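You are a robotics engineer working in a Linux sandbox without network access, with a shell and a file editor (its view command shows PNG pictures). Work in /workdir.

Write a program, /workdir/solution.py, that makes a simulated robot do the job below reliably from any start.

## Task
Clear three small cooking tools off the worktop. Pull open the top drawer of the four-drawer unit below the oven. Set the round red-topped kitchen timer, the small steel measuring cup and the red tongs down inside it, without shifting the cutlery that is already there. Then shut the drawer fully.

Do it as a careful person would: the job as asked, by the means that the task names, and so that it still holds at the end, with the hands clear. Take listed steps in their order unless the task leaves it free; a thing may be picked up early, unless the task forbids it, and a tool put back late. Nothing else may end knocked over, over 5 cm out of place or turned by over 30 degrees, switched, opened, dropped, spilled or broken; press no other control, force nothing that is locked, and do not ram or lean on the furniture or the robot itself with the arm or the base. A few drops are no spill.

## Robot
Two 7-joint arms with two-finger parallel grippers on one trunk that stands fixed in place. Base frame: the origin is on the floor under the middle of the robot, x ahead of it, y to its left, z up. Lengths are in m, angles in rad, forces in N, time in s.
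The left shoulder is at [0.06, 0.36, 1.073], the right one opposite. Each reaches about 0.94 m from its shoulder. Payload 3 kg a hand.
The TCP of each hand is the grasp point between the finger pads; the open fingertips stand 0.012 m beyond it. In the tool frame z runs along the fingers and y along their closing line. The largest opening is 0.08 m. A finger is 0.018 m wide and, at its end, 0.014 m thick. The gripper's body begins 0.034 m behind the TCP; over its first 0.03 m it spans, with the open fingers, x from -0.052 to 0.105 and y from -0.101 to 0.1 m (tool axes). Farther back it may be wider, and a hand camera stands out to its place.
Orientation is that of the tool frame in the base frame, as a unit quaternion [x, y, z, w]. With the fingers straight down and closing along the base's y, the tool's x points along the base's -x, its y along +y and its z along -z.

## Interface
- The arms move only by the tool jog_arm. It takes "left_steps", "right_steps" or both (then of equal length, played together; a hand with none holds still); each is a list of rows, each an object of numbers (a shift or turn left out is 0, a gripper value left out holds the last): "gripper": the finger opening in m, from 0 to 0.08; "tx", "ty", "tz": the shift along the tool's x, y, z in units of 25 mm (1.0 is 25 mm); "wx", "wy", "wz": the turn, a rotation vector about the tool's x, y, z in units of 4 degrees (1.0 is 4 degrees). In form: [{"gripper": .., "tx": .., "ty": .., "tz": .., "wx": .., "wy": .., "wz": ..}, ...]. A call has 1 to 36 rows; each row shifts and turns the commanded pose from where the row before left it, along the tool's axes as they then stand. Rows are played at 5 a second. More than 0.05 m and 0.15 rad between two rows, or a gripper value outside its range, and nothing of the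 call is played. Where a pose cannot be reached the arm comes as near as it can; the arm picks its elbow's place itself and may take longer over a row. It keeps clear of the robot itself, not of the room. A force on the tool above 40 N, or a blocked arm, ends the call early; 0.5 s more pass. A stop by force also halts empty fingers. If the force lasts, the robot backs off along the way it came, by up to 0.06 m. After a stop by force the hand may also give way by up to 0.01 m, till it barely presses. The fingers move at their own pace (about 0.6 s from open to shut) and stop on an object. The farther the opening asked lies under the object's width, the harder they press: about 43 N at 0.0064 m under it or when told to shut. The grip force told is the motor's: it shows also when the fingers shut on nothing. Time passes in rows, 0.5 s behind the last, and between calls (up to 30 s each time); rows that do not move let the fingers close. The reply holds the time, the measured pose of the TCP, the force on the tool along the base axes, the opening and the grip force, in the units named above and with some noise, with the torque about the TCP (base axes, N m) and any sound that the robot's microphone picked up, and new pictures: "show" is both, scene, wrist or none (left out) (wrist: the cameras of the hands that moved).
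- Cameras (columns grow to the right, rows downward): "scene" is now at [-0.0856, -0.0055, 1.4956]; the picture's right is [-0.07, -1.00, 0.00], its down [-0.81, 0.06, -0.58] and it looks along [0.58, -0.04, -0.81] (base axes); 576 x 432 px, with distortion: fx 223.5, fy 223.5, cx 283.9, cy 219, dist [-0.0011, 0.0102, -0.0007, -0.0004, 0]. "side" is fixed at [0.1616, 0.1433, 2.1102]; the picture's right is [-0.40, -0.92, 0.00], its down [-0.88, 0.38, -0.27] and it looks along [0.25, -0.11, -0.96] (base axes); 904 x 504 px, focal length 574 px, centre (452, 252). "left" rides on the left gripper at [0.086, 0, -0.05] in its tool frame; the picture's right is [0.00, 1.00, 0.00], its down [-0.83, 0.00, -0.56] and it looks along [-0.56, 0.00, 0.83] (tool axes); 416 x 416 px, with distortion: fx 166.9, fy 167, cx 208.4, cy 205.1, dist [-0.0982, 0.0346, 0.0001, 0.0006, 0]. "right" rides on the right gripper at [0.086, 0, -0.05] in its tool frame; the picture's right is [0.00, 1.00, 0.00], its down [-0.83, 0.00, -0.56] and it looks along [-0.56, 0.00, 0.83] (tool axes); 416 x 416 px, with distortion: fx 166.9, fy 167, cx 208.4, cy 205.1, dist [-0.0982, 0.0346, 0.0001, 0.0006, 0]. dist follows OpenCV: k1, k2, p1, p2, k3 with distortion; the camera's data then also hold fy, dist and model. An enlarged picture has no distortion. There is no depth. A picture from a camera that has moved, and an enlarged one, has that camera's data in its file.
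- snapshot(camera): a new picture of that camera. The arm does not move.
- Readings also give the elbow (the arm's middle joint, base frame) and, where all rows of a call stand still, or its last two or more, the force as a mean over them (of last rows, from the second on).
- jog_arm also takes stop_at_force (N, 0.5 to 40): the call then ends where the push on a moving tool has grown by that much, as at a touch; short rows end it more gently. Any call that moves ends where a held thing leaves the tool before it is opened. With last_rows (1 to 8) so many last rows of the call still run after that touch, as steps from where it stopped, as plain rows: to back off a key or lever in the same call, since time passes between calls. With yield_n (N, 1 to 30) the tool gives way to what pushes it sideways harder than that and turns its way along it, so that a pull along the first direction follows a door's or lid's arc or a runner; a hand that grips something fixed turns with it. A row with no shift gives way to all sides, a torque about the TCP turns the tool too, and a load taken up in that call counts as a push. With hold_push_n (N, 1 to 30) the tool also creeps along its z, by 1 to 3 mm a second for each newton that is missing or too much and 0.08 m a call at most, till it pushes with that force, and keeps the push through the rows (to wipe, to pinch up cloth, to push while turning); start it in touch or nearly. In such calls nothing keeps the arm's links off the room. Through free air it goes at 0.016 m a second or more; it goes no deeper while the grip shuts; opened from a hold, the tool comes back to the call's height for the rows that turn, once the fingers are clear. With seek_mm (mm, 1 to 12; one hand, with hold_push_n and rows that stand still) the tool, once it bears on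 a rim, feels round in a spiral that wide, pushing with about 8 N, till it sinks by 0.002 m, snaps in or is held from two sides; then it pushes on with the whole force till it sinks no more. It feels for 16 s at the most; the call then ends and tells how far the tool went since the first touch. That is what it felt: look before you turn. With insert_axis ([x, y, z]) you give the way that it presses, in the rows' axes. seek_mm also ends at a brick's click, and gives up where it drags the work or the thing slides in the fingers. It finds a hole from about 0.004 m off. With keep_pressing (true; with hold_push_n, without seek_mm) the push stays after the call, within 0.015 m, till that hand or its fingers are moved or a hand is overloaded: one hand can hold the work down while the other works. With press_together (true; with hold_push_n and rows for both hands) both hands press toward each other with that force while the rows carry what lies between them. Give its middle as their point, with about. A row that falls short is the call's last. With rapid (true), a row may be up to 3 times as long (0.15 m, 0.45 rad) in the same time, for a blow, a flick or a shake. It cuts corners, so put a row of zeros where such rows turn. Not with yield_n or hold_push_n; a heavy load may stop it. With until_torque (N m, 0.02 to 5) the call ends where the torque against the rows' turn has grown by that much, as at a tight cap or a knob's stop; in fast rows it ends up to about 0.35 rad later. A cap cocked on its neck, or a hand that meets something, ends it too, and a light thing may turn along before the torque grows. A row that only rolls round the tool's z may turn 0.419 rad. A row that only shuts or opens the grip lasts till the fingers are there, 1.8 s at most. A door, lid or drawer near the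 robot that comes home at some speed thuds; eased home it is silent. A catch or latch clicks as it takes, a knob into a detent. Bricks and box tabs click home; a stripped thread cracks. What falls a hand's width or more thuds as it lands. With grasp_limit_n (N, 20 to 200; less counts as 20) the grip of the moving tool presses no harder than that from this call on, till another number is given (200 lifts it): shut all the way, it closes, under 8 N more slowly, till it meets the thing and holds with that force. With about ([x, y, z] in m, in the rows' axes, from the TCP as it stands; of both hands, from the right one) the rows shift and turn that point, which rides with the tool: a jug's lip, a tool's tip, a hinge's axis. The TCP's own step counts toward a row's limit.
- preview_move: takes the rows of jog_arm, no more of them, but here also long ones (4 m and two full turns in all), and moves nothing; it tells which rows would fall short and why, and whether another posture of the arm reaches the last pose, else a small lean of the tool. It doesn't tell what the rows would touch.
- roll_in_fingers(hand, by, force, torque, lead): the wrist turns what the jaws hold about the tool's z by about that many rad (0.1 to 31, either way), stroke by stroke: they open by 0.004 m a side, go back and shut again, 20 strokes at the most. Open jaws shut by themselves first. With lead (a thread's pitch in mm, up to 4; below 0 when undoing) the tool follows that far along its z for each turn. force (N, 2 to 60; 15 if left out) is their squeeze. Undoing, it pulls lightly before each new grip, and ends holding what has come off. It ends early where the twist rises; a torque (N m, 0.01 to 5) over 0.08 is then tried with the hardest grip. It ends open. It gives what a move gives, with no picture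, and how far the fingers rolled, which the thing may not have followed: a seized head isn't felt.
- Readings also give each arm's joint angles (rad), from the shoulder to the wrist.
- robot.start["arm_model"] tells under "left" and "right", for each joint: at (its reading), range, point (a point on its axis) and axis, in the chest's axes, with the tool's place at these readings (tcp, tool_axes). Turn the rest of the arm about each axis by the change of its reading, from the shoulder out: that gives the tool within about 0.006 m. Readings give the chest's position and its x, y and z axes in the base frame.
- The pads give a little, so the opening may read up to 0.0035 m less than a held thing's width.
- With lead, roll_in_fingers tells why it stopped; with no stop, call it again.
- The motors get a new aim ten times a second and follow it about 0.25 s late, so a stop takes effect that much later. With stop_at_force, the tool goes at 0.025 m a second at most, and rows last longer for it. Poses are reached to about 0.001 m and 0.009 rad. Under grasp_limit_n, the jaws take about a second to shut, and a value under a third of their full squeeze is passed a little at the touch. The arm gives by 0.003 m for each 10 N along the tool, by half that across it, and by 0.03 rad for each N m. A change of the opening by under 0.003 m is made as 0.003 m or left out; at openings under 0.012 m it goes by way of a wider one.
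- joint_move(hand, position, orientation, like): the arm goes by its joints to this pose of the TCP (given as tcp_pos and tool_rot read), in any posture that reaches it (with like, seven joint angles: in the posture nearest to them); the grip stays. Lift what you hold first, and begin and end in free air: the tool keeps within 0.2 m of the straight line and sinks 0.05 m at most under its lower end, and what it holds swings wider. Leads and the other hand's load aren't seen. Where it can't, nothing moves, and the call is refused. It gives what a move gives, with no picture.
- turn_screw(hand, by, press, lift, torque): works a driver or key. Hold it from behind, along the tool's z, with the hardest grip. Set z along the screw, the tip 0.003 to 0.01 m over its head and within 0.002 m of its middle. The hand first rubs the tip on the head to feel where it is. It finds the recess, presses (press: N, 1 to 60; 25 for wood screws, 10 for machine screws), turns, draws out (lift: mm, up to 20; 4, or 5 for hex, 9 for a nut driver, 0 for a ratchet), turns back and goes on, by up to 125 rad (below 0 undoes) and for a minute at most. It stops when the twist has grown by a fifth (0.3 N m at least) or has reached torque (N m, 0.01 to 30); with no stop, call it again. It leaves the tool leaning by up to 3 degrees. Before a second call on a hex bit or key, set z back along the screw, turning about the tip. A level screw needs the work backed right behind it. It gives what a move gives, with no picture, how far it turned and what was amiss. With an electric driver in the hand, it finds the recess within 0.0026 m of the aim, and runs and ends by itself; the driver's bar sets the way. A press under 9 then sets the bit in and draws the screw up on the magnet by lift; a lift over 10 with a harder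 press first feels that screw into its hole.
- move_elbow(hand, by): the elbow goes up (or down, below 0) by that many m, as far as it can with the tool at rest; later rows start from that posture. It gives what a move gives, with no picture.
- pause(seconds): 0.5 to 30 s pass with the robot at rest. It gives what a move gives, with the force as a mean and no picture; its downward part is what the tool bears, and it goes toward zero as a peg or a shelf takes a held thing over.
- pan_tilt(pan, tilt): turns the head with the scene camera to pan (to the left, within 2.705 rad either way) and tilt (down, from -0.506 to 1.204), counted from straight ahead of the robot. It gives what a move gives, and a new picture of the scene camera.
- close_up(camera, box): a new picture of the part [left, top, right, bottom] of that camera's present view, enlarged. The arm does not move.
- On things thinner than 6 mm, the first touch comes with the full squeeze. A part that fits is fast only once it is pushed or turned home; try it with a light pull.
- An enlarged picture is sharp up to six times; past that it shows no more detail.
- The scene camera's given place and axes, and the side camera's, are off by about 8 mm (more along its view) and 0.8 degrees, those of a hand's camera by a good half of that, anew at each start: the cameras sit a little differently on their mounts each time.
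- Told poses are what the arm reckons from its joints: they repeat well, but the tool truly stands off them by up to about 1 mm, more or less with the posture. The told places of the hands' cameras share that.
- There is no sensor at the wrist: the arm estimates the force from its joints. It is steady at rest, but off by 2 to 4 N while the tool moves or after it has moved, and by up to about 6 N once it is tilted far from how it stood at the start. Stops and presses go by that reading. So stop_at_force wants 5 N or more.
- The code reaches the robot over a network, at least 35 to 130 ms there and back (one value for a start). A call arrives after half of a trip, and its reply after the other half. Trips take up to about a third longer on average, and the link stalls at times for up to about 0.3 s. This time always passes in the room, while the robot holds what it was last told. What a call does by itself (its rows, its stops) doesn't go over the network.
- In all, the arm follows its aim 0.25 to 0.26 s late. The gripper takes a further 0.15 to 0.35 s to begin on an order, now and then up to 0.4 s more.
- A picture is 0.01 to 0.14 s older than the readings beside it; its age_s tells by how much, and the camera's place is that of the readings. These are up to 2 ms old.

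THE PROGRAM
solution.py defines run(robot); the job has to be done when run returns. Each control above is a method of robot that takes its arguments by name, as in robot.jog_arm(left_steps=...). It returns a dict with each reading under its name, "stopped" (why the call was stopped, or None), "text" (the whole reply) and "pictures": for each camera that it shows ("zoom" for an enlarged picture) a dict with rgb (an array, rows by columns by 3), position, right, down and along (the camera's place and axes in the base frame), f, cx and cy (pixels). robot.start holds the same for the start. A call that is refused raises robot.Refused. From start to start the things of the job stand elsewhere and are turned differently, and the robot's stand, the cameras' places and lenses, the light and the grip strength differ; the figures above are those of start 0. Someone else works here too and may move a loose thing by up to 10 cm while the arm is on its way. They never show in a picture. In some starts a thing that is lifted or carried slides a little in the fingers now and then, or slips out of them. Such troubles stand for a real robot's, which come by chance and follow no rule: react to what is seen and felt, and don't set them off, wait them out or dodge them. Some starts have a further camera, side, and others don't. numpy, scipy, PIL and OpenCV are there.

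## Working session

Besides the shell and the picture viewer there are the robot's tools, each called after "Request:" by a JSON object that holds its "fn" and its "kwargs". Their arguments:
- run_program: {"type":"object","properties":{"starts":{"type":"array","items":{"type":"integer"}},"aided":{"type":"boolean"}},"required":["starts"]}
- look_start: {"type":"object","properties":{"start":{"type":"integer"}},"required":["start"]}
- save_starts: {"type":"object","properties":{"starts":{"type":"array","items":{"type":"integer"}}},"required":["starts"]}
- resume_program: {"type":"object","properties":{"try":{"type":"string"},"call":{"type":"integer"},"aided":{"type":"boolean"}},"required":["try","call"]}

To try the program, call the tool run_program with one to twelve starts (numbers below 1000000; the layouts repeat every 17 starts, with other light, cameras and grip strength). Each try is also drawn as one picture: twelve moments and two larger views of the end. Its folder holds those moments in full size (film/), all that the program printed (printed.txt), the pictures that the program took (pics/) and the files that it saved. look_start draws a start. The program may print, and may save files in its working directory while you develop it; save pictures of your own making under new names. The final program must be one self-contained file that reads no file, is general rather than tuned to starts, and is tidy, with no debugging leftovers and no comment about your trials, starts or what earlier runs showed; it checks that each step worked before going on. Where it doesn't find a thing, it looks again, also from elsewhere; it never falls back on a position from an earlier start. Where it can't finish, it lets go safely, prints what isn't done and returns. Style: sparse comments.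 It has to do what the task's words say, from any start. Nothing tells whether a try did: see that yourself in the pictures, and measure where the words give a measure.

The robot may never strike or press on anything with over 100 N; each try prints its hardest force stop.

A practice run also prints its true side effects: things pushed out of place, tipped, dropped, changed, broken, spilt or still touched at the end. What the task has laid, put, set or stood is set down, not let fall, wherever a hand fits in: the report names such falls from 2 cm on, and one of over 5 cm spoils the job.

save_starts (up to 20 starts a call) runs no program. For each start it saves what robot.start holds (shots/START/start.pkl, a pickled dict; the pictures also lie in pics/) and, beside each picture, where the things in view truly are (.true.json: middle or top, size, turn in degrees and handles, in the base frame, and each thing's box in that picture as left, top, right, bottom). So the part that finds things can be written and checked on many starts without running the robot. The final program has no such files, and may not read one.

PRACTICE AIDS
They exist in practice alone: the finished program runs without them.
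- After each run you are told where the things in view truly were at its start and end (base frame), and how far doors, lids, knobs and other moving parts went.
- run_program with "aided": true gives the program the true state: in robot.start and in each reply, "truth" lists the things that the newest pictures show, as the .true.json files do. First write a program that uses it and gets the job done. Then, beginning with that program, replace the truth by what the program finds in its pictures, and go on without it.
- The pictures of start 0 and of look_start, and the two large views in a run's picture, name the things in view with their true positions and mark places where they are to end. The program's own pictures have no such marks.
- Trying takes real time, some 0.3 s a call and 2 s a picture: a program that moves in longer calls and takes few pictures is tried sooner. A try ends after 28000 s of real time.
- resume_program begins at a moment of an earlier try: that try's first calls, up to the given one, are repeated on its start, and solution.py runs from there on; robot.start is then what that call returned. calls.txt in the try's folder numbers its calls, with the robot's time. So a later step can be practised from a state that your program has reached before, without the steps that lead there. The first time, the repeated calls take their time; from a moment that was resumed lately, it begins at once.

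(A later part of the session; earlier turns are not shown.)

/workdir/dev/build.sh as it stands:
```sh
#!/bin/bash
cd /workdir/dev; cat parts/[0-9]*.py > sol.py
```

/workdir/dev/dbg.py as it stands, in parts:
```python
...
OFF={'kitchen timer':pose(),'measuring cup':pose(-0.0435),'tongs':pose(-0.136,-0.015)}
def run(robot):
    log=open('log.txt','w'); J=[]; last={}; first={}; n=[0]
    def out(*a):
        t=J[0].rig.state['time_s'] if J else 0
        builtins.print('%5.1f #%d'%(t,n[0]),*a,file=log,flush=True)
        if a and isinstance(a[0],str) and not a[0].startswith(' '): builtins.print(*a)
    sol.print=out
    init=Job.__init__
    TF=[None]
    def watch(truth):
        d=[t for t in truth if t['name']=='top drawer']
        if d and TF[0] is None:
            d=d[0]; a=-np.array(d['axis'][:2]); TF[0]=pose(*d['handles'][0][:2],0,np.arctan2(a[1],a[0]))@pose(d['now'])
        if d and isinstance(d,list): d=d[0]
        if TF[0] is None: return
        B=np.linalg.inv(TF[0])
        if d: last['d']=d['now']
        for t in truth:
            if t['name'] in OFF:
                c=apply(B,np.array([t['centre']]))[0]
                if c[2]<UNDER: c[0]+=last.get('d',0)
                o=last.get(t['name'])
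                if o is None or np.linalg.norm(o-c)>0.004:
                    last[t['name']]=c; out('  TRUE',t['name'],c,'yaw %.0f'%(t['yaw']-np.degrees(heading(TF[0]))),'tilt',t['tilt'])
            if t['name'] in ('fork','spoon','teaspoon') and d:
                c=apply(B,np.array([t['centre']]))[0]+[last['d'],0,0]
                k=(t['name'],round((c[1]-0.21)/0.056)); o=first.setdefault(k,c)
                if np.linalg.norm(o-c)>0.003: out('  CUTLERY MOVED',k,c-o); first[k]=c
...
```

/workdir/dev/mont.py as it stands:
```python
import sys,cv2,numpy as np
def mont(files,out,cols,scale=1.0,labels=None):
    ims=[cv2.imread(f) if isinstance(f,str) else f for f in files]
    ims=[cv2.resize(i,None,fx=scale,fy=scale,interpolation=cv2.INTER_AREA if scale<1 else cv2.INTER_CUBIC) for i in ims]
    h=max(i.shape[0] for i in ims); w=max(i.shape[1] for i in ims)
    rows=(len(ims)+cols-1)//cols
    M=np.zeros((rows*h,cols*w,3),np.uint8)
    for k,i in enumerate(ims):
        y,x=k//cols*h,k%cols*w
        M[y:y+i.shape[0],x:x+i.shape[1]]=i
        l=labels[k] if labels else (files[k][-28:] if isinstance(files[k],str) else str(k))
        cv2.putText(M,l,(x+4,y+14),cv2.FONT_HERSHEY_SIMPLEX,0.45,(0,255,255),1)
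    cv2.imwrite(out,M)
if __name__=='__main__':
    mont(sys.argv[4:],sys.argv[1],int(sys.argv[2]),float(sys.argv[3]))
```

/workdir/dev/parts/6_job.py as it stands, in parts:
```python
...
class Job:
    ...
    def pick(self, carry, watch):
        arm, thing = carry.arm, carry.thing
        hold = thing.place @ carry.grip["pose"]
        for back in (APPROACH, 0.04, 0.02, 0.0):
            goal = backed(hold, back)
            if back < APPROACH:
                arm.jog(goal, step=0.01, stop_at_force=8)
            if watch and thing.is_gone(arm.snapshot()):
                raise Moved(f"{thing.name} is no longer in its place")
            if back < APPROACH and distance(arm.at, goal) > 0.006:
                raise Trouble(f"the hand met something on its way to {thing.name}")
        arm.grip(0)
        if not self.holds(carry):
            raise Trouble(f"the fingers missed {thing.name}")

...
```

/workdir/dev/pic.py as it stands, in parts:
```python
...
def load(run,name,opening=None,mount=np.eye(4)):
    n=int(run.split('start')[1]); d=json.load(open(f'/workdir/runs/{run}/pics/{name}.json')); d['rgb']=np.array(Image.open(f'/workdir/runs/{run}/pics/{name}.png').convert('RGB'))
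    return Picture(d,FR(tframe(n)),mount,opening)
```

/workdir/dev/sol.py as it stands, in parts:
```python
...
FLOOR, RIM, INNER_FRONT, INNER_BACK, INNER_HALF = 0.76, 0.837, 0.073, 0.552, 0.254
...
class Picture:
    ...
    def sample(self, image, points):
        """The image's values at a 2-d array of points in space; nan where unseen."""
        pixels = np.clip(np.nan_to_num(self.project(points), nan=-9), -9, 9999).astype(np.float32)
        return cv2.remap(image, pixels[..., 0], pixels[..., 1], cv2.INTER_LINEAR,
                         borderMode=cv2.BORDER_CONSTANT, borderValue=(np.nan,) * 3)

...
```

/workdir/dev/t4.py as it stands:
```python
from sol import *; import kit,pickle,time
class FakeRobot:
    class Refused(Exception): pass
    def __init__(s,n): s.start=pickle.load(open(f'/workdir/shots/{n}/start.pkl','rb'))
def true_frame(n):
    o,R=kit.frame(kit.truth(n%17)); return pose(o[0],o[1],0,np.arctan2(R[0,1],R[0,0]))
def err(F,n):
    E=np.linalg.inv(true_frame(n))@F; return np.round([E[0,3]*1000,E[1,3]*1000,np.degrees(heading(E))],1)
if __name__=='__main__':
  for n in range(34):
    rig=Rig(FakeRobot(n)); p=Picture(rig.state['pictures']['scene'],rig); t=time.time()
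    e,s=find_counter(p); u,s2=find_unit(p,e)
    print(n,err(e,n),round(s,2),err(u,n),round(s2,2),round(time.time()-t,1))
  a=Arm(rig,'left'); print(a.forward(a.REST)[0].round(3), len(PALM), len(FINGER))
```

View /workdir/runs/018_start6/film.png

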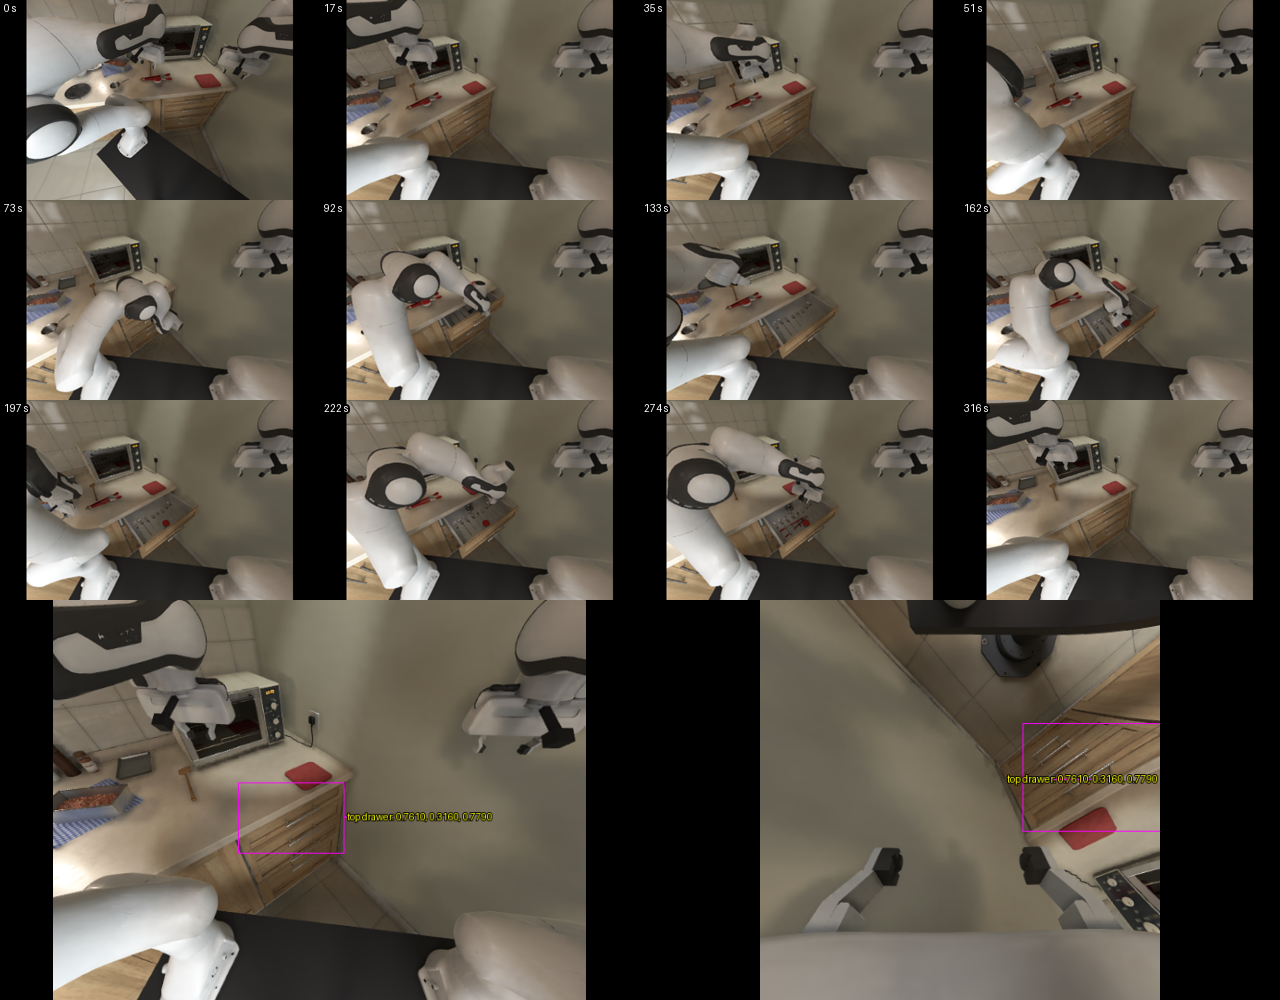

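```bash
cd /workdir/runs; grep -h -A3 "grip the tongs" 01[3-7]*/log.txt | grep -E "grip|STOP" | cut -c1-170 | head -50; sed -n '168,172p;197,201p' 018_start10/calls.txt | cut -c1-300; ls 018_start6/pics | tr '\n' ' '
```

```text
222.8 #116   grip the tongs right [0.12  0.    0.018] lean 15.0 to [-0.147  0.055  0.76 ] lift 0.035
224.3 #126   grip the tongs left [0.09  0.    0.018] lean 0.0 to [-0.158  0.047  0.76 ] lift 0.035
221.7 #122   grip the tongs right [ 0.16  -0.022  0.018] lean -15.0 to [0.036 0.088 0.76 ] lift 0.035
216.8 #118   grip the tongs right [0.09  0.    0.018] lean 15.0 to [-0.148  0.036  0.76 ] lift 0.035
200.7 #107   grip the tongs right [0.09  0.    0.018] lean 0.0 to [-0.141  0.051  0.76 ] lift 0.035
242.0 #127   grip the tongs right [0.09  0.    0.018] lean 15.0 to [-0.149  0.038  0.76 ] lift 0.035
211.1 #111   grip the tongs left [0.12  0.    0.018] lean 15.0 to [-0.149 -0.051  0.76 ] lift 0.035
242.1 #133   grip the tongs left [0.09  0.    0.018] lean 15.0 to [-0.206  0.218  0.774] lift 0.035
258.4 #141   STOP stopped in row 8 (left hand): the held thing left the tool; the commanded pose is now the measured one
266.0 #147   grip the tongs left [0.15  0.    0.018] lean 15.0 to [-0.119  0.218  0.774] lift 0.035
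202.5 #111   grip the tongs left [0.09  0.    0.018] lean 15.0 to [-0.155  0.04   0.76 ] lift 0.035
301.0 #161   grip the tongs right [0.04  0.    0.018] lean 15.0 to [-0.119  0.057  0.76 ] lift 0.035
215.2 #120   grip the tongs left [0.04  0.    0.018] lean 15.0 to [-0.162  0.062  0.76 ] lift 0.035
259.5 #143   grip the tongs left [0.12  0.    0.018] lean 0.0 to [-0.153  0.046  0.76 ] lift 0.035
229.5 #128   grip the tongs right [0.09  0.    0.018] lean -15.0 to [-0.146  0.03   0.76 ] lift 0.035
193.0 #108   grip the tongs right [0.16  0.022 0.018] lean 15.0 to [-0.045 -0.226  0.76 ] lift 0.035
203.6 #119   grip the tongs left [0.065 0.    0.018] lean -15.0 to [-0.134  0.121  0.76 ] lift 0.035
220.4 #129   grip the tongs left [0.065 0.    0.018] lean -15.0 to [-0.129  0.119  0.76 ] lift 0.035
204.6 #118   grip the tongs left [0.09  0.    0.018] lean 0.0 to [-0.151  0.045  0.76 ] lift 0.035
188.7 #102   grip the tongs left [0.09  0.    0.018] lean 0.0 to [-0.155  0.034  0.76 ] lift 0.035
310.1 #158   grip the tongs left [0.065 0.    0.018] lean 0.0 to [-0.11   0.182  0.76 ] lift 0.035
168 295.5 s jog_arm
169 295.6 s snapshot
170 296.8 s jog_arm
171 298.2 s jog_arm
172 299.4 s jog_arm
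197 338.9 s snapshot
198 340.1 s jog_arm
199 341.3 s jog_arm
200 342.2 s jog_arm
201 343.6 s jog_arm
000_left.json 000_left.png 000_right.json 000_right.png 000_scene.json 000_scene.png 000_side.json 000_side.png 008_scene.json 008_scene.png 009_zoom.json 009_zoom.png 010_left.json 010_left.png 011_right.json 011_right.png 017_left.json 017_left.png 018_zoom.json 018_zoom.png 023_left.json 023_left.png 024_zoom.json 024_zoom.png 025_left.json 025_left.png 026_zoom.json 026_zoom.png 030_left.json 030_left.png 031_zoom.json 031_zoom.png 034_left.json 034_left.png 035_zoom.json 035_zoom.png 037_left.json 037_left.png 038_zoom.json 038_zoom.png 041_left.json 041_left.png 042_zoom.json 042_zoom.png 044_left.json 044_left.png 045_zoom.json 045_zoom.png 048_left.json 048_left.png 049_zoom.json 049_zoom.png 077_left.json 077_left.png 078_zoom.json 078_zoom.png 081_left.json 081_left.png 082_zoom.json 082_zoom.png 085_left.json 085_left.png 086_zoom.json 086_zoom.png 093_left.json 093_left.png 095_left.json 095_left.png 098_left.json 098_left.png 100_left.json 100_left.png 112_left.json 112_left.png 113_zoom.json 113_zoom.png 118_left.json 118_left.png 119_zoom.json 119_zoom.png 125_left.json 125_left.png 127_left.json 127_left.png 129_left.json 129_left.png 131_left.json 131_left.png 146_left.json 146_left.png 147_zoom.json 147_zoom.png 150_left.json 150_left.png 151_zoom.json 151_zoom.png 157_left.json 157_left.png 159_left.json 159_left.png 161_left.json 161_left.png 163_left.json 163_left.png 176_left.json 176_left.png 177_zoom.json 177_zoom.png 
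```

```bash
cd /workdir/runs/018_start6/pics; python3 /workdir/dev/mont.py /workdir/dev/m3.png 3 0.7 078_zoom.png 082_zoom.png 113_zoom.png 147_zoom.png 177_zoom.png 176_left.png; python3 -c "
from PIL import Image; print(Image.open('/workdir/dev/m3.png').size)"
```

```text
(873, 582)
```

View /workdir/dev/m3.png

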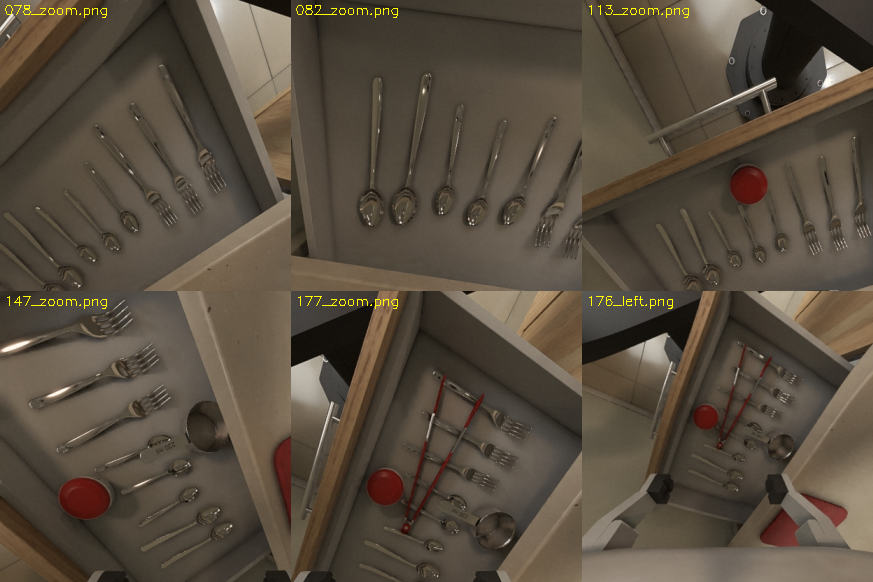

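```bash
cd /workdir/dev; cat pic.py; cat t15.py
```

```text
from sol import *
import json, kit as data
from PIL import Image
np.set_printoptions(precision=3,suppress=True,linewidth=200)
class FR:
    def __init__(s,f): s.frame=f; s.base=np.linalg.inv(f)
def tframe(n):
    o,R=data.frame(data.truth(n%17)); return pose(o[0],o[1],0,np.arctan2(R[0,1],R[0,0]))
def load(run,name,opening=None,mount=np.eye(4)):
    n=int(run.split('start')[1]); d=json.load(open(f'/workdir/runs/{run}/pics/{name}.json')); d['rgb']=np.array(Image.open(f'/workdir/runs/{run}/pics/{name}.png').convert('RGB'))
    return Picture(d,FR(tframe(n)),mount,opening)
from t4 import *
from mont import mont
import sys, sol
np.set_printoptions(precision=2,suppress=True,linewidth=200)
OFF={'kitchen timer':pose(),'measuring cup':pose(-0.0435),'tongs':pose(-0.136,-0.015)}
def contents(d):
    C=Contents(d); X=C.xs[:,None]+d; Y=C.ys[None]; C.covered[:]=False
    for y,x0,x1,w,hl in [(0.207,.104,.305,.014,.08),(.154,.113,.316,.014,.08),(.093,.104,.305,.014,.08),(.04,.133,.275,.016,.05),(-.018,.143,.288,.016,.05),(-.074,.134,.277,.016,.05),(-.131,.11,.302,.022,.065),(-.188,.119,.313,.022,.065)]:
        head=w*np.sqrt(np.clip(1-((X-x1+hl/2)/(hl/2))**2,0,1)) if hl<0.07 else w*(X>x1-hl)
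        C.covered|=(X>x0)&(X<x1)&(abs(Y-y)<np.maximum(head,0.006))
    C.outline(); return C
def setup(n):
    j=Job(FakeRobot(n)); j.rig.frame=true_frame(n); j.opened=j.widest(); T=kit.truth(n%17)
    for th,k in zip(j.things,OFF):
        c=apply(j.rig.base,np.array([T[k]['centre']]))[0]; th.place=pose(c[0],c[1],TOP,np.radians(T[k]['yaw'])-heading(j.rig.frame))@OFF[k]
    j.things[0].place=pose(*j.things[0].place[:3,3])
    j.contents=contents(j.opened); return j
def draw(j,cs):
    im=np.full((420,420,3),255,np.uint8)
    px=lambda p:(int(210-p[1]*700),int(400-(p[0]+j.opened-0.03)*700))
    C=j.contents; 
    for r,c in zip(*np.nonzero(C.covered)): cv2.circle(im,px((C.xs[r],C.ys[c])),1,(150,150,150),-1)
    cv2.rectangle(im,px((INNER_FRONT-j.opened,-INNER_HALF)),px((INNER_BACK-j.opened,INNER_HALF)),(0,0,0),1); cv2.line(im,px((EDGE,-1)),px((EDGE,1)),(255,0,0),1)
    for c,col in zip(cs,[(0,0,255),(0,160,0),(200,0,200)]):
        for P,w in ((c.spot,2),(c.low[0],1)):
            for p,r in zip(apply(P,c.thing.outline[:,:3]*[1,1,0]),c.thing.outline[:,2]): cv2.circle(im,px(p),int(r*700),col,w)
        for p in hand_points(c.spot@c.grip['pose'],c.grip['opening']):
            if p[2]<0.83: cv2.circle(im,px(p),1,col,-1)
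    return im
def play(j):
    cs=[]
    for th in j.things*2:
        if th.in_drawer: continue
        c=j.plan(th)
        if c is not None: th.place=c.spot; cs.append(c)
    return cs
def tell(c): return '%s %.2f r%d l%d%s'%(c.arm.side[0],c.cost,np.degrees(np.arcsin(c.grip['pose'][2,0])),round(1000*(c.high[0,2,3]-TOP)),' ONTOP'*int(c.spot[2,3]>FLOOR+0.001))
if __name__=='__main__':
  ims=[];L=[]; sol.print=lambda *a:None
  for n in map(int,sys.argv[2:]):
    j=setup(n); t=time.time(); cs=play(j)
    print(n,'d %.3f'%j.opened,[tell(c) for c in cs],[len(p) for p in j.pools.values()],'%.1fs'%(time.time()-t),flush=True)
    ims.append(draw(j,cs)); L.append(str(n))
  mont(ims,sys.argv[1],5,0.7,L)
```

```bash
cd /workdir/dev; cat > t16.py <<'E'
from pic import *
from mont import mont
import sys
run=sys.argv[1]; d=float(sys.argv[2]); ims=[]
for n in sys.argv[3:]:
    p=load(run,n); xs=np.arange(0.42,0.05,-0.0006)-d; ys=np.arange(0.14,-0.16,-0.0006)
    im=np.nan_to_num(p.sample(p.rgb,np.stack(np.broadcast_arrays(xs[:,None],ys,FLOOR+0.005),-1))).clip(0,255).astype(np.uint8)[...,::-1].copy()
    for x in np.arange(0.1,0.4,0.05): cv2.line(im,(0,int((0.42-x)/0.0006)),(8,int((0.42-x)/0.0006)),(0,255,255),1)
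    for y in (0.05,0,-0.05): cv2.line(im,(int((0.14-y)/0.0006),0),(int((0.14-y)/0.0006),700),(0,160,160),1)
    ims.append(im)
mont(ims,'m3.png',4,0.8,sys.argv[3:])
E
python3 t16.py 018_start6 0.3306 082_zoom 113_zoom 147_zoom 177_zoom
```

```text
(no output)
```

View /workdir/dev/m3.png

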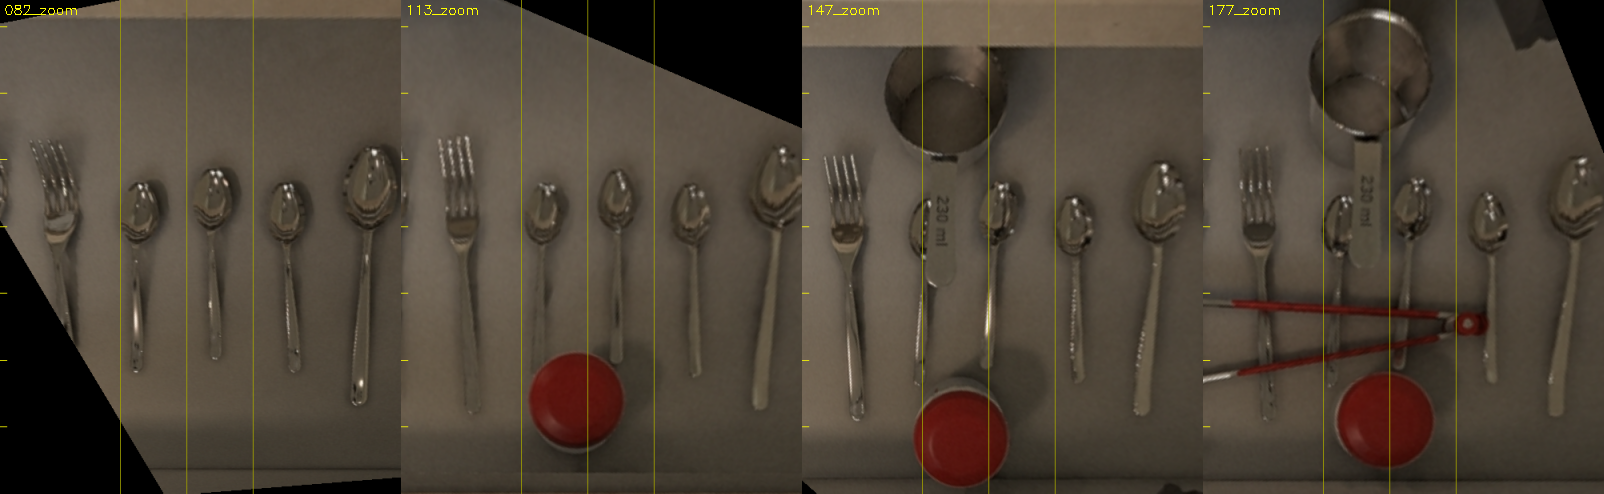

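```bash
cd /workdir/dev; python3 - <<'E'
s=open('dbg.py').read()
s=s.replace("            n[0]+=1\n","            n[0]+=1\n            if name=='jog_arm' and SHOW and SHOW[0]<=n[0]<=SHOW[1]: a['show']='both'\n")
s=s.replace("def run(robot):","import os\nSHOW=[int(v) for v in open('/workdir/dev/show.txt').read().split()]\ndef run(robot):",1)
s=s.replace("if o is None or np.linalg.norm(o-c)>0.004:","if o is None or np.linalg.norm(o-c)>0.004:")
open('dbg.py','w').write(s)
E
echo "110 119" > show.txt; cat wrapper.py
```

```text
import sys; sys.path.insert(0,'/workdir/dev')
from dbg import run
```

Request:
{"fn": "run_program", "kwargs": {"starts": [6], "aided": true}}

```text
start 6: the program ran to its end; ended at 295 s after 173 calls; force stops 0; side effects: none; picture: runs/019_start6/film.png
truly, at the start (base frame, m): top drawer middle [0.761, 0.316, 0.779], slid to 0.0 (shut 0.0, open 0.475); kitchen timer middle [0.465, 0.474, 0.927], turned -48.0 degrees; measuring cup middle [0.247, 0.688, 0.936], turned -13.0 degrees; tongs middle [0.523, 0.53, 0.925], turned -45.0 degrees; dial middle [0.465, 0.474, 0.958], turned to 0.0 degrees (shut 0.0, open 355.0); pot holder middle [0.757, 0.142, 0.916]
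truly, at the end (base frame, m): top drawer middle [0.761, 0.316, 0.779], slid to -0.0 (shut 0.0, open 0.475); kitchen timer middle [0.701, 0.2, 0.778], turned -58.0 degrees; measuring cup middle [0.84, 0.305, 0.786], turned -133.0 degrees; tongs middle [0.698, 0.382, 0.787], turned -44.0 degrees
truly, parts that move: top drawer slides from 0 (shut) to 475 (open) mm: 0 at the start, 0 to 329 on the way, -0 at the end; dial turns from 0 (shut) to 355 (open) degrees: 0 at the start, 0 to 0 on the way, 0 at the end; oven door turns from 0 (shut) to 88 (open) degrees: 0 at the start, 0 to 0 on the way, 0 at the end; oven mode dial turns from 0 (shut) to 120 (open) degrees: 0 at the start, 0 to 0 on the way, 0 at the end; oven timer dial turns from 0 (shut) to 270 (open) degrees: 0 at the start, 0 to 0 on the way, 0 at the end; oven temperature dial turns from 0 (shut) to 250 (open) degrees: 0 at the start, 0 to 0 on the way, 0 at the end; second drawer slides from 0 (shut) to 475 (open) mm: 0 at the start, 0 to 0 on the way, 0 at the end; third drawer slides from 0 (shut) to 475 (open) mm: 0 at the start, 0 to 0 on the way, 0 at the end
All three are in the drawer and it is shut.
```

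```bash
cd /workdir/runs; cat 019_start6/log.txt | grep -v -E " find | shows" | cut -c1-200; ls 019_start6/pics | tail -62 | grep png | tr '\n' ' '
```

```text
  0.0 #0   TRUE kitchen timer [0.147 0.321 0.927] yaw -93 tilt 0
  0.0 #0   TRUE measuring cup [0.144 0.626 0.936] yaw -58 tilt 0
  0.0 #0   TRUE tongs [0.228 0.32  0.925] yaw -90 tilt 0
 10.4 #8   kitchen 0.94
 10.4 #9   mount left 0.78
 10.4 #10   mount right 0.91
 31.4 #22   unit 0.35 0.63
 77.6 #49   slid left 0.1685 0.0117
 95.9 #59   slid left 0.3299 0.018
104.6 #68   unseen 630
104.6 #68   unseen 630
109.5 #72   plan [60, 33, 60] ['l0.99', 'l0.26', 'l3.34'] 4.58
109.5 #72   grip the timer left [0.    0.    0.038] rise 30 to [ 0.118 -0.039  0.76 ] -10 lift 0.035 in 0.0
151.2 #89   down 0.0002 0.0615
157.7 #93   TRUE kitchen timer [ 0.12  -0.039  0.778] yaw -103 tilt 0
165.1 #99   plan [58, 60] ['l0.26', 'l3.29'] 3.56
165.1 #99   grip the measuring cup left [0.092 0.    0.05 ] rise 30 to [ 0.334 -0.063  0.76 ] -178 lift 0.035 in 0.055
186.5 #111   TRUE measuring cup [0.143 0.626 0.97 ] yaw -59 tilt 0
192.7 #112   TRUE measuring cup [-0.095 -0.062  0.97 ] yaw -179 tilt 0
196.1 #114   TRUE measuring cup [ 0.237 -0.064  0.845] yaw -179 tilt 0
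199.8 #115   TRUE measuring cup [ 0.293 -0.063  0.824] yaw -179 tilt 0
203.2 #116   TRUE measuring cup [ 0.292 -0.064  0.786] yaw -179 tilt 1
203.2 #116   down -0.0012 0.0186
217.1 #127   plan [60] ['l3.34'] 3.34
217.1 #127   grip the tongs left [ 0.155 -0.022  0.02 ] rise 0 to [0.232 0.227 0.771] -90 lift 0.035 in 0.0
248.2 #145   down 0.001 0.0036
256.4 #150   TRUE tongs [0.247 0.091 0.787] yaw -89 tilt 2
266.9 #157   slid left 0.1715 0.018
286.6 #168   slid left 0.0016 0.0117
295.4 #173 All three are in the drawer and it is shut.
295.4 #173   frame error [-0.349  1.654] 0.08
295.4 #173   cpu 68
126_left.png 128_left.png 130_left.png 131_left.png 131_scene.png 132_left.png 132_scene.png 133_left.png 133_scene.png 134_left.png 134_scene.png 135_left.png 135_scene.png 136_left.png 136_scene.png 137_left.png 137_scene.png 138_left.png 138_scene.png 139_left.png 139_scene.png 143_left.png 144_zoom.png 147_left.png 148_zoom.png 154_left.png 156_left.png 158_left.png 160_left.png 174_left.png 175_zoom.png 
```

```bash
cd /workdir/dev; echo "" > show.txt; cat > summ.py <<'E'
import sys,glob,re
for d in sorted(sum([glob.glob(f'/workdir/runs/{a}*') for a in sys.argv[1:]],[]),key=lambda d:(d.split('/')[-1][:3],int(d.split('start')[1]))):
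    try: L=open(d+'/log.txt').read().split('\n')
    except Exception: continue
    g=lambda k:[l.split(k)[1].strip() for l in L if k in l]
    print('==',d.split('/')[-1],'k',g('  kitchen '),'m',[x.split()[1] for x in g('  mount ')],'u',g('  unit '),'err',g('frame error'),'cpu',g('  cpu'),'slid',[x.split()[1] for x in g('  slid ')],'down',[x.split()[0] for x in g('  down ')])
    for l in L:
        if '  grip ' in l: print('    ',re.sub(r'\s+',' ',l.split('grip the ')[1]))
        elif any(k in l for k in('CUTLERY','CRASH','SOUND','PREVIEW','Trying','Stopped','Not done','Could not','Error')) or ('STOP' in l and 'left the tool' not in l) or ('TRUE' in l and float(l.split('tilt')[1])>2): print('  !',l[:150])
E
sed -i 's/{thing.name} is no longer in its place/{thing.name} had been moved/' parts/6_job.py; ./build.sh
```

```text
(no output)
```

Request:
{"fn": "run_program", "kwargs": {"starts": [34,36,37,38,39,41,42,45,46,47], "aided": true}}

```text
start 34: the program ran to its end; ended at 384 s after 211 calls; force stops 0; side effects: none; picture: runs/020_start34/film.png
truly, at the start (base frame, m): top drawer middle [0.862, -0.215, 0.779], slid to 0.0 (shut 0.0, open 0.475); kitchen timer middle [0.652, -0.01, 0.927], turned 155.0 degrees; measuring cup middle [0.697, 0.372, 0.936], turned -166.0 degrees; tongs middle [0.843, -0.012, 0.925], turned -14.0 degrees; dial middle [0.652, -0.01, 0.958], turned to 0.0 degrees (shut 0.0, open 355.0); pot holder middle [0.735, -0.335, 0.916]
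truly, at the end (base frame, m): top drawer middle [0.862, -0.215, 0.779], slid to -0.0 (shut 0.0, open 0.475); kitchen timer middle [0.996, -0.109, 0.778], turned 154.0 degrees; measuring cup middle [0.943, -0.048, 0.786], turned -142.0 degrees; tongs middle [0.989, -0.273, 0.775], turned -65.0 degrees
truly, parts that move: top drawer slides from 0 (shut) to 475 (open) mm: 0 at the start, 0 to 462.6 on the way, -0 at the end; dial turns from 0 (shut) to 355 (open) degrees: 0 at the start, 0 to 0.1 on the way, 0.1 at the end; oven door turns from 0 (shut) to 88 (open) degrees: 0 at the start, 0 to 0 on the way, 0 at the end; second drawer slides from 0 (shut) to 475 (open) mm: 0 at the start, 0 to 0 on the way, 0 at the end; third drawer slides from 0 (shut) to 475 (open) mm: 0 at the start, 0 to 0 on the way, 0 at the end; oven temperature dial turns from 0 (shut) to 250 (open) degrees: 0 at the start, 0 to 0 on the way, 0 at the end; oven mode dial turns from 0 (shut) to 120 (open) degrees: 0 at the start, 0 to 0 on the way, 0 at the end; oven timer dial turns from 0 (shut) to 270 (open) degrees: 0 at the start, 0 to 0 on the way, 0 at the end
Trying again: joint_move was refused: it found no way there; nothing moved.
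Trying again: the measuring cup had been moved.
All three are in the drawer and it is shut.

start 36: the program ran to its end; ended at 344 s after 192 calls; force stops 0; side effects: none; picture: runs/020_start36/film.png
truly, at the start (base frame, m): top drawer middle [0.973, 0.033, 0.779], slid to 0.0 (shut 0.0, open 0.475); kitchen timer middle [0.585, 0.404, 0.927], turned 96.0 degrees; measuring cup middle [0.577, 0.191, 0.936], turned -157.0 degrees; tongs middle [0.701, 0.107, 0.925], turned -148.0 degrees; dial middle [0.585, 0.404, 0.958], turned to 0.0 degrees (shut 0.0, open 355.0)
truly, at the end (base frame, m): top drawer middle [0.973, 0.033, 0.779], slid to 0.0 (shut 0.0, open 0.475); kitchen timer middle [1.009, 0.245, 0.778], turned 97.0 degrees; measuring cup middle [1.164, 0.012, 0.786], turned -157.0 degrees; tongs middle [1.029, 0.147, 0.775], turned -50.0 degrees
truly, parts that move: top drawer slides from 0 (shut) to 475 (open) mm: 0 at the start, 0 to 470 on the way, 0 at the end; dial turns from 0 (shut) to 355 (open) degrees: 0 at the start, 0 to 0 on the way, 0 at the end; oven door turns from 0 (shut) to 88 (open) degrees: 0 at the start, 0 to 0 on the way, 0 at the end; second drawer slides from 0 (shut) to 475 (open) mm: 0 at the start, 0 to 0 on the way, 0 at the end; third drawer slides from 0 (shut) to 475 (open) mm: 0 at the start, 0 to 0 on the way, 0 at the end
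All three are in the drawer and it is shut.

start 37: the program ran to its end; ended at 331 s after 183 calls; force stops 0; side effects: none; picture: runs/020_start37/film.png
truly, at the start (base frame, m): top drawer middle [0.862, -0.215, 0.779], slid to 0.0 (shut 0.0, open 0.475); kitchen timer middle [0.821, 0.142, 0.927], turned 93.0 degrees; measuring cup middle [0.784, 0.281, 0.936], turned -147.0 degrees; tongs middle [0.804, -0.01, 0.925], turned -9.0 degrees; pot holder middle [0.735, -0.335, 0.916]; dial middle [0.821, 0.142, 0.958], turned to 0.0 degrees (shut 0.0, open 355.0)
truly, at the end (base frame, m): top drawer middle [0.862, -0.215, 0.779], slid to 0.0 (shut 0.0, open 0.475); kitchen timer middle [0.975, -0.141, 0.778], turned 79.0 degrees; measuring cup middle [0.987, -0.077, 0.786], turned -177.0 degrees; tongs middle [0.998, -0.312, 0.775], turned -67.0 degrees
truly, parts that move: top drawer slides from 0 (shut) to 475 (open) mm: 0 at the start, 0 to 462.5 on the way, 0 at the end; dial turns from 0 (shut) to 355 (open) degrees: 0 at the start, 0 to 0 on the way, 0 at the end; oven door turns from 0 (shut) to 88 (open) degrees: 0 at the start, 0 to 0 on the way, 0 at the end; second drawer slides from 0 (shut) to 475 (open) mm: 0 at the start, 0 to 0 on the way, 0 at the end; third drawer slides from 0 (shut) to 475 (open) mm: 0 at the start, 0 to 0 on the way, 0 at the end
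All three are in the drawer and it is shut.

start 38: the program ran to its end; ended at 312 s after 179 calls; force stops 0; side effects: none; picture: runs/020_start38/film.png
truly, at the start (base frame, m): top drawer middle [0.938, 0.281, 0.779], slid to 0.0 (shut 0.0, open 0.475); kitchen timer middle [0.445, 0.507, 0.927], turned 111.0 degrees; measuring cup middle [0.501, 0.703, 0.936], turned 166.0 degrees; tongs middle [0.602, 0.448, 0.925], turned 76.0 degrees; dial middle [0.445, 0.507, 0.958], turned to 0.0 degrees (shut 0.0, open 355.0)
truly, at the end (base frame, m): top drawer middle [0.938, 0.28, 0.779], slid to 0.0006 (shut 0.0, open 0.475); kitchen timer middle [1.01, 0.407, 0.778], turned -56.0 degrees; measuring cup middle [0.915, 0.442, 0.786], turned -133.0 degrees; tongs middle [1.093, 0.3, 0.775], turned -27.0 degrees
truly, parts that move: top drawer slides from 0 (shut) to 475 (open) mm: 0 at the start, 0 to 464.7 on the way, 0.6 at the end; dial turns from 0 (shut) to 355 (open) degrees: 0 at the start, 0 to 0.1 on the way, 0.1 at the end; oven door turns from 0 (shut) to 88 (open) degrees: 0 at the start, 0 to 0 on the way, 0 at the end; second drawer slides from 0 (shut) to 475 (open) mm: 0 at the start, 0 to 0 on the way, 0 at the end; third drawer slides from 0 (shut) to 475 (open) mm: 0 at the start, 0 to 0 on the way, 0 at the end; right base cupboard door turns from 0 (shut) to 108 (open) degrees: 0 at the start, 0 to 0 on the way, 0 at the end
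All three are in the drawer and it is shut.

start 39: the program ran to its end; ended at 319 s after 193 calls; force stops 0; side effects: none; picture: runs/020_start39/film.png
truly, at the start (base frame, m): top drawer middle [0.973, 0.245, 0.779], slid to 0.0 (shut 0.0, open 0.475); kitchen timer middle [0.663, 0.363, 0.927], turned 15.0 degrees; measuring cup middle [0.502, 0.626, 0.936], turned -93.0 degrees; tongs middle [0.735, 0.459, 0.925], turned -45.0 degrees; dial middle [0.663, 0.363, 0.958], turned to 0.0 degrees (shut 0.0, open 355.0)
truly, at the end (base frame, m): top drawer middle [0.973, 0.245, 0.779], slid to 0.0 (shut 0.0, open 0.475); kitchen timer middle [1.009, 0.42, 0.778], turned 77.0 degrees; measuring cup middle [0.928, 0.449, 0.786], turned -98.0 degrees; tongs middle [1.119, 0.291, 0.775], turned -23.0 degrees
truly, parts that move: top drawer slides from 0 (shut) to 475 (open) mm: 0 at the start, 0 to 470.5 on the way, 0 at the end; dial turns from 0 (shut) to 355 (open) degrees: 0 at the start, 0 to 0 on the way, 0 at the end; oven door turns from 0 (shut) to 88 (open) degrees: 0 at the start, 0 to 0 on the way, 0 at the end; second drawer slides from 0 (shut) to 475 (open) mm: 0 at the start, 0 to 0 on the way, 0 at the end; third drawer slides from 0 (shut) to 475 (open) mm: 0 at the start, 0 to 0 on the way, 0 at the end
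All three are in the drawer and it is shut.

start 41: the program ran to its end; ended at 94 s after 64 calls; force stops 1, the hardest at 40 N; side effects: none; picture: runs/020_start41/film.png
truly, at the start (base frame, m): top drawer middle [0.973, 0.174, 0.779], slid to 0.0 (shut 0.0, open 0.475); kitchen timer middle [0.644, 0.351, 0.927], turned -105.0 degrees; measuring cup middle [0.414, 0.538, 0.936], turned 45.0 degrees; tongs middle [0.753, 0.274, 0.925], turned 29.0 degrees; dial middle [0.644, 0.351, 0.958], turned to 0.0 degrees (shut 0.0, open 355.0)
truly, at the end (base frame, m): top drawer middle [0.973, 0.174, 0.779], slid to 0.0 (shut 0.0, open 0.475); kitchen timer middle [0.644, 0.351, 0.927], turned -105.0 degrees; measuring cup middle [0.414, 0.538, 0.936], turned 45.0 degrees; tongs middle [0.753, 0.274, 0.925], turned 29.0 degrees; dial middle [0.644, 0.351, 0.958], turned to 0.0 degrees (shut 0.0, open 355.0)
truly, parts that move: top drawer slides from 0 (shut) to 475 (open) mm: 0 at the start, 0 to 14.1 on the way, 0 at the end; dial turns from 0 (shut) to 355 (open) degrees: 0 at the start, 0 to 0 on the way, 0 at the end; oven door turns from 0 (shut) to 88 (open) degrees: 0 at the start, 0 to 0 on the way, 0 at the end; second drawer slides from 0 (shut) to 475 (open) mm: 0 at the start, 0 to 0 on the way, 0 at the end; third drawer slides from 0 (shut) to 475 (open) mm: 0 at the start, 0 to 0 on the way, 0 at the end
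Stopped: the drawer could not be opened.
Not done: the timer not in the drawer, the measuring cup not in the drawer, the tongs not in the drawer.

start 42: the program ran to its end; ended at 293 s after 173 calls; force stops 0; side effects: none; picture: runs/020_start42/film.png
truly, at the start (base frame, m): top drawer middle [0.903, 0.316, 0.779], slid to 0.0 (shut 0.0, open 0.475); kitchen timer middle [0.742, 0.49, 0.927], turned -38.0 degrees; measuring cup middle [0.372, 0.761, 0.936], turned -146.0 degrees; tongs middle [0.533, 0.6, 0.925], turned 51.0 degrees; dial middle [0.742, 0.49, 0.958], turned to 0.0 degrees (shut 0.0, open 355.0)
truly, at the end (base frame, m): top drawer middle [0.903, 0.316, 0.779], slid to -0.0 (shut 0.0, open 0.475); kitchen timer middle [0.97, 0.441, 0.778], turned 137.0 degrees; measuring cup middle [0.883, 0.483, 0.786], turned -143.0 degrees; tongs middle [1.028, 0.345, 0.775], turned -30.0 degrees
truly, parts that move: top drawer slides from 0 (shut) to 475 (open) mm: 0 at the start, 0 to 464.5 on the way, -0 at the end; dial turns from 0 (shut) to 355 (open) degrees: 0 at the start, 0 to 0 on the way, 0 at the end; oven door turns from 0 (shut) to 88 (open) degrees: 0 at the start, 0 to 0 on the way, 0 at the end; oven rack slides from 0 (shut) to 160 (open) mm: 0 at the start, 0 to 0 on the way, 0 at the end; second drawer slides from 0 (shut) to 475 (open) mm: 0 at the start, 0 to 0 on the way, 0 at the end; third drawer slides from 0 (shut) to 475 (open) mm: 0 at the start, 0 to 0 on the way, 0 at the end; oven mode dial turns from 0 (shut) to 120 (open) degrees: 0 at the start, 0 to 0 on the way, 0 at the end; oven temperature dial turns from 0 (shut) to 250 (open) degrees: 0 at the start, 0 to 0 on the way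, 0 at the end
All three are in the drawer and it is shut.

start 45: the program ran to its end; ended at 432 s after 239 calls; force stops 0; side effects: none; picture: runs/020_start45/film.png
truly, at the start (base frame, m): top drawer middle [0.938, 0.21, 0.779], slid to 0.0 (shut 0.0, open 0.475); kitchen timer middle [0.66, 0.295, 0.927], turned -97.0 degrees; measuring cup middle [0.542, 0.421, 0.936], turned 140.0 degrees; tongs middle [0.7, 0.41, 0.925], turned 133.0 degrees; dial middle [0.66, 0.295, 0.958], turned to 0.0 degrees (shut 0.0, open 355.0); pot holder middle [0.933, 0.035, 0.916]; wooden spatula middle [0.813, 0.587, 0.916], turned 39.0 degrees
truly, at the end (base frame, m): top drawer middle [0.938, 0.209, 0.779], slid to 0.0005 (shut 0.0, open 0.475); kitchen timer middle [0.918, 0.418, 0.778], turned -45.0 degrees; measuring cup middle [0.964, 0.348, 0.786], turned -145.0 degrees; tongs middle [1.087, 0.237, 0.775], turned -31.0 degrees
truly, parts that move: top drawer slides from 0 (shut) to 475 (open) mm: 0 at the start, 0 to 467.7 on the way, 0.5 at the end; dial turns from 0 (shut) to 355 (open) degrees: 0 at the start, 0 to 2.3 on the way, 1 at the end; oven door turns from 0 (shut) to 88 (open) degrees: 0 at the start, 0 to 0 on the way, 0 at the end; second drawer slides from 0 (shut) to 475 (open) mm: 0 at the start, 0 to 0 on the way, 0 at the end; third drawer slides from 0 (shut) to 475 (open) mm: 0 at the start, 0 to 0 on the way, 0 at the end; oven timer dial turns from 0 (shut) to 270 (open) degrees: 0 at the start, 0 to 0 on the way, 0 at the end
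Trying again: the left hand was stopped: stopped in row 12 (left hand): the held thing left the tool; the commanded pose is now the measured one.
Trying again: the timer had been moved.
Trying again: the right hand was stopped: stopped in row 7 (right hand): the held thing left the tool; the commanded pose is now the measured one.
All three are in the drawer and it is shut.

start 46: the program ran to its end; ended at 370 s after 214 calls; force stops 0; side effects: none; picture: runs/020_start46/film.png
truly, at the start (base frame, m): top drawer middle [0.938, 0.281, 0.779], slid to 0.0 (shut 0.0, open 0.475); kitchen timer middle [0.536, 0.409, 0.927], turned 6.0 degrees; measuring cup middle [0.406, 0.689, 0.936], turned -155.0 degrees; tongs middle [0.745, 0.453, 0.925], turned 45.0 degrees; dial middle [0.536, 0.409, 0.958], turned to 0.0 degrees (shut 0.0, open 355.0)
truly, at the end (base frame, m): top drawer middle [0.938, 0.281, 0.779], slid to -0.0 (shut 0.0, open 0.475); kitchen timer middle [1.082, 0.327, 0.778], turned 116.0 degrees; measuring cup middle [0.958, 0.337, 0.786], turned -146.0 degrees; tongs middle [1.006, 0.45, 0.775], turned 158.0 degrees
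truly, parts that move: top drawer slides from 0 (shut) to 475 (open) mm: 0 at the start, 0 to 471.3 on the way, -0 at the end; dial turns from 0 (shut) to 355 (open) degrees: 0 at the start, 0 to 0.1 on the way, 0.1 at the end; oven door turns from 0 (shut) to 88 (open) degrees: 0 at the start, 0 to 0 on the way, 0 at the end; second drawer slides from 0 (shut) to 475 (open) mm: 0 at the start, 0 to 0 on the way, 0 at the end; third drawer slides from 0 (shut) to 475 (open) mm: 0 at the start, 0 to 0 on the way, 0 at the end; oven rack slides from 0 (shut) to 160 (open) mm: 0 at the start, 0 to 0 on the way, 0 at the end
Trying again: the fingers missed the measuring cup.
All three are in the drawer and it is shut.

start 47: the program ran to its end; ended at 357 s after 206 calls; force stops 0; side effects: none; picture: runs/020_start47/film.png
truly, at the start (base frame, m): top drawer middle [1.012, -0.265, 0.779], slid to 0.0 (shut 0.0, open 0.475); kitchen timer middle [0.96, 0.156, 0.927], turned -165.0 degrees; measuring cup middle [0.935, 0.431, 0.936], turned -82.0 degrees; tongs middle [0.887, -0.05, 0.925], turned 10.0 degrees
truly, at the end (base frame, m): top drawer middle [1.012, -0.265, 0.779], slid to -0.0 (shut 0.0, open 0.475); kitchen timer middle [1.167, -0.113, 0.778], turned -129.0 degrees; measuring cup middle [1.173, -0.228, 0.786], turned -52.0 degrees; tongs middle [1.176, -0.363, 0.775], turned -52.0 degrees
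truly, parts that move: top drawer slides from 0 (shut) to 475 (open) mm: 0 at the start, 0 to 465 on the way, -0 at the end; dial turns from 0 (shut) to 355 (open) degrees: 0 at the start, 0 to 0 on the way, 0 at the end; second drawer slides from 0 (shut) to 475 (open) mm: 0 at the start, 0 to 0 on the way, 0 at the end; third drawer slides from 0 (shut) to 475 (open) mm: 0 at the start, 0 to 0 on the way, 0 at the end; oven door turns from 0 (shut) to 88 (open) degrees: 0 at the start, 0 to 0 on the way, 0 at the end
All three are in the drawer and it is shut.
```

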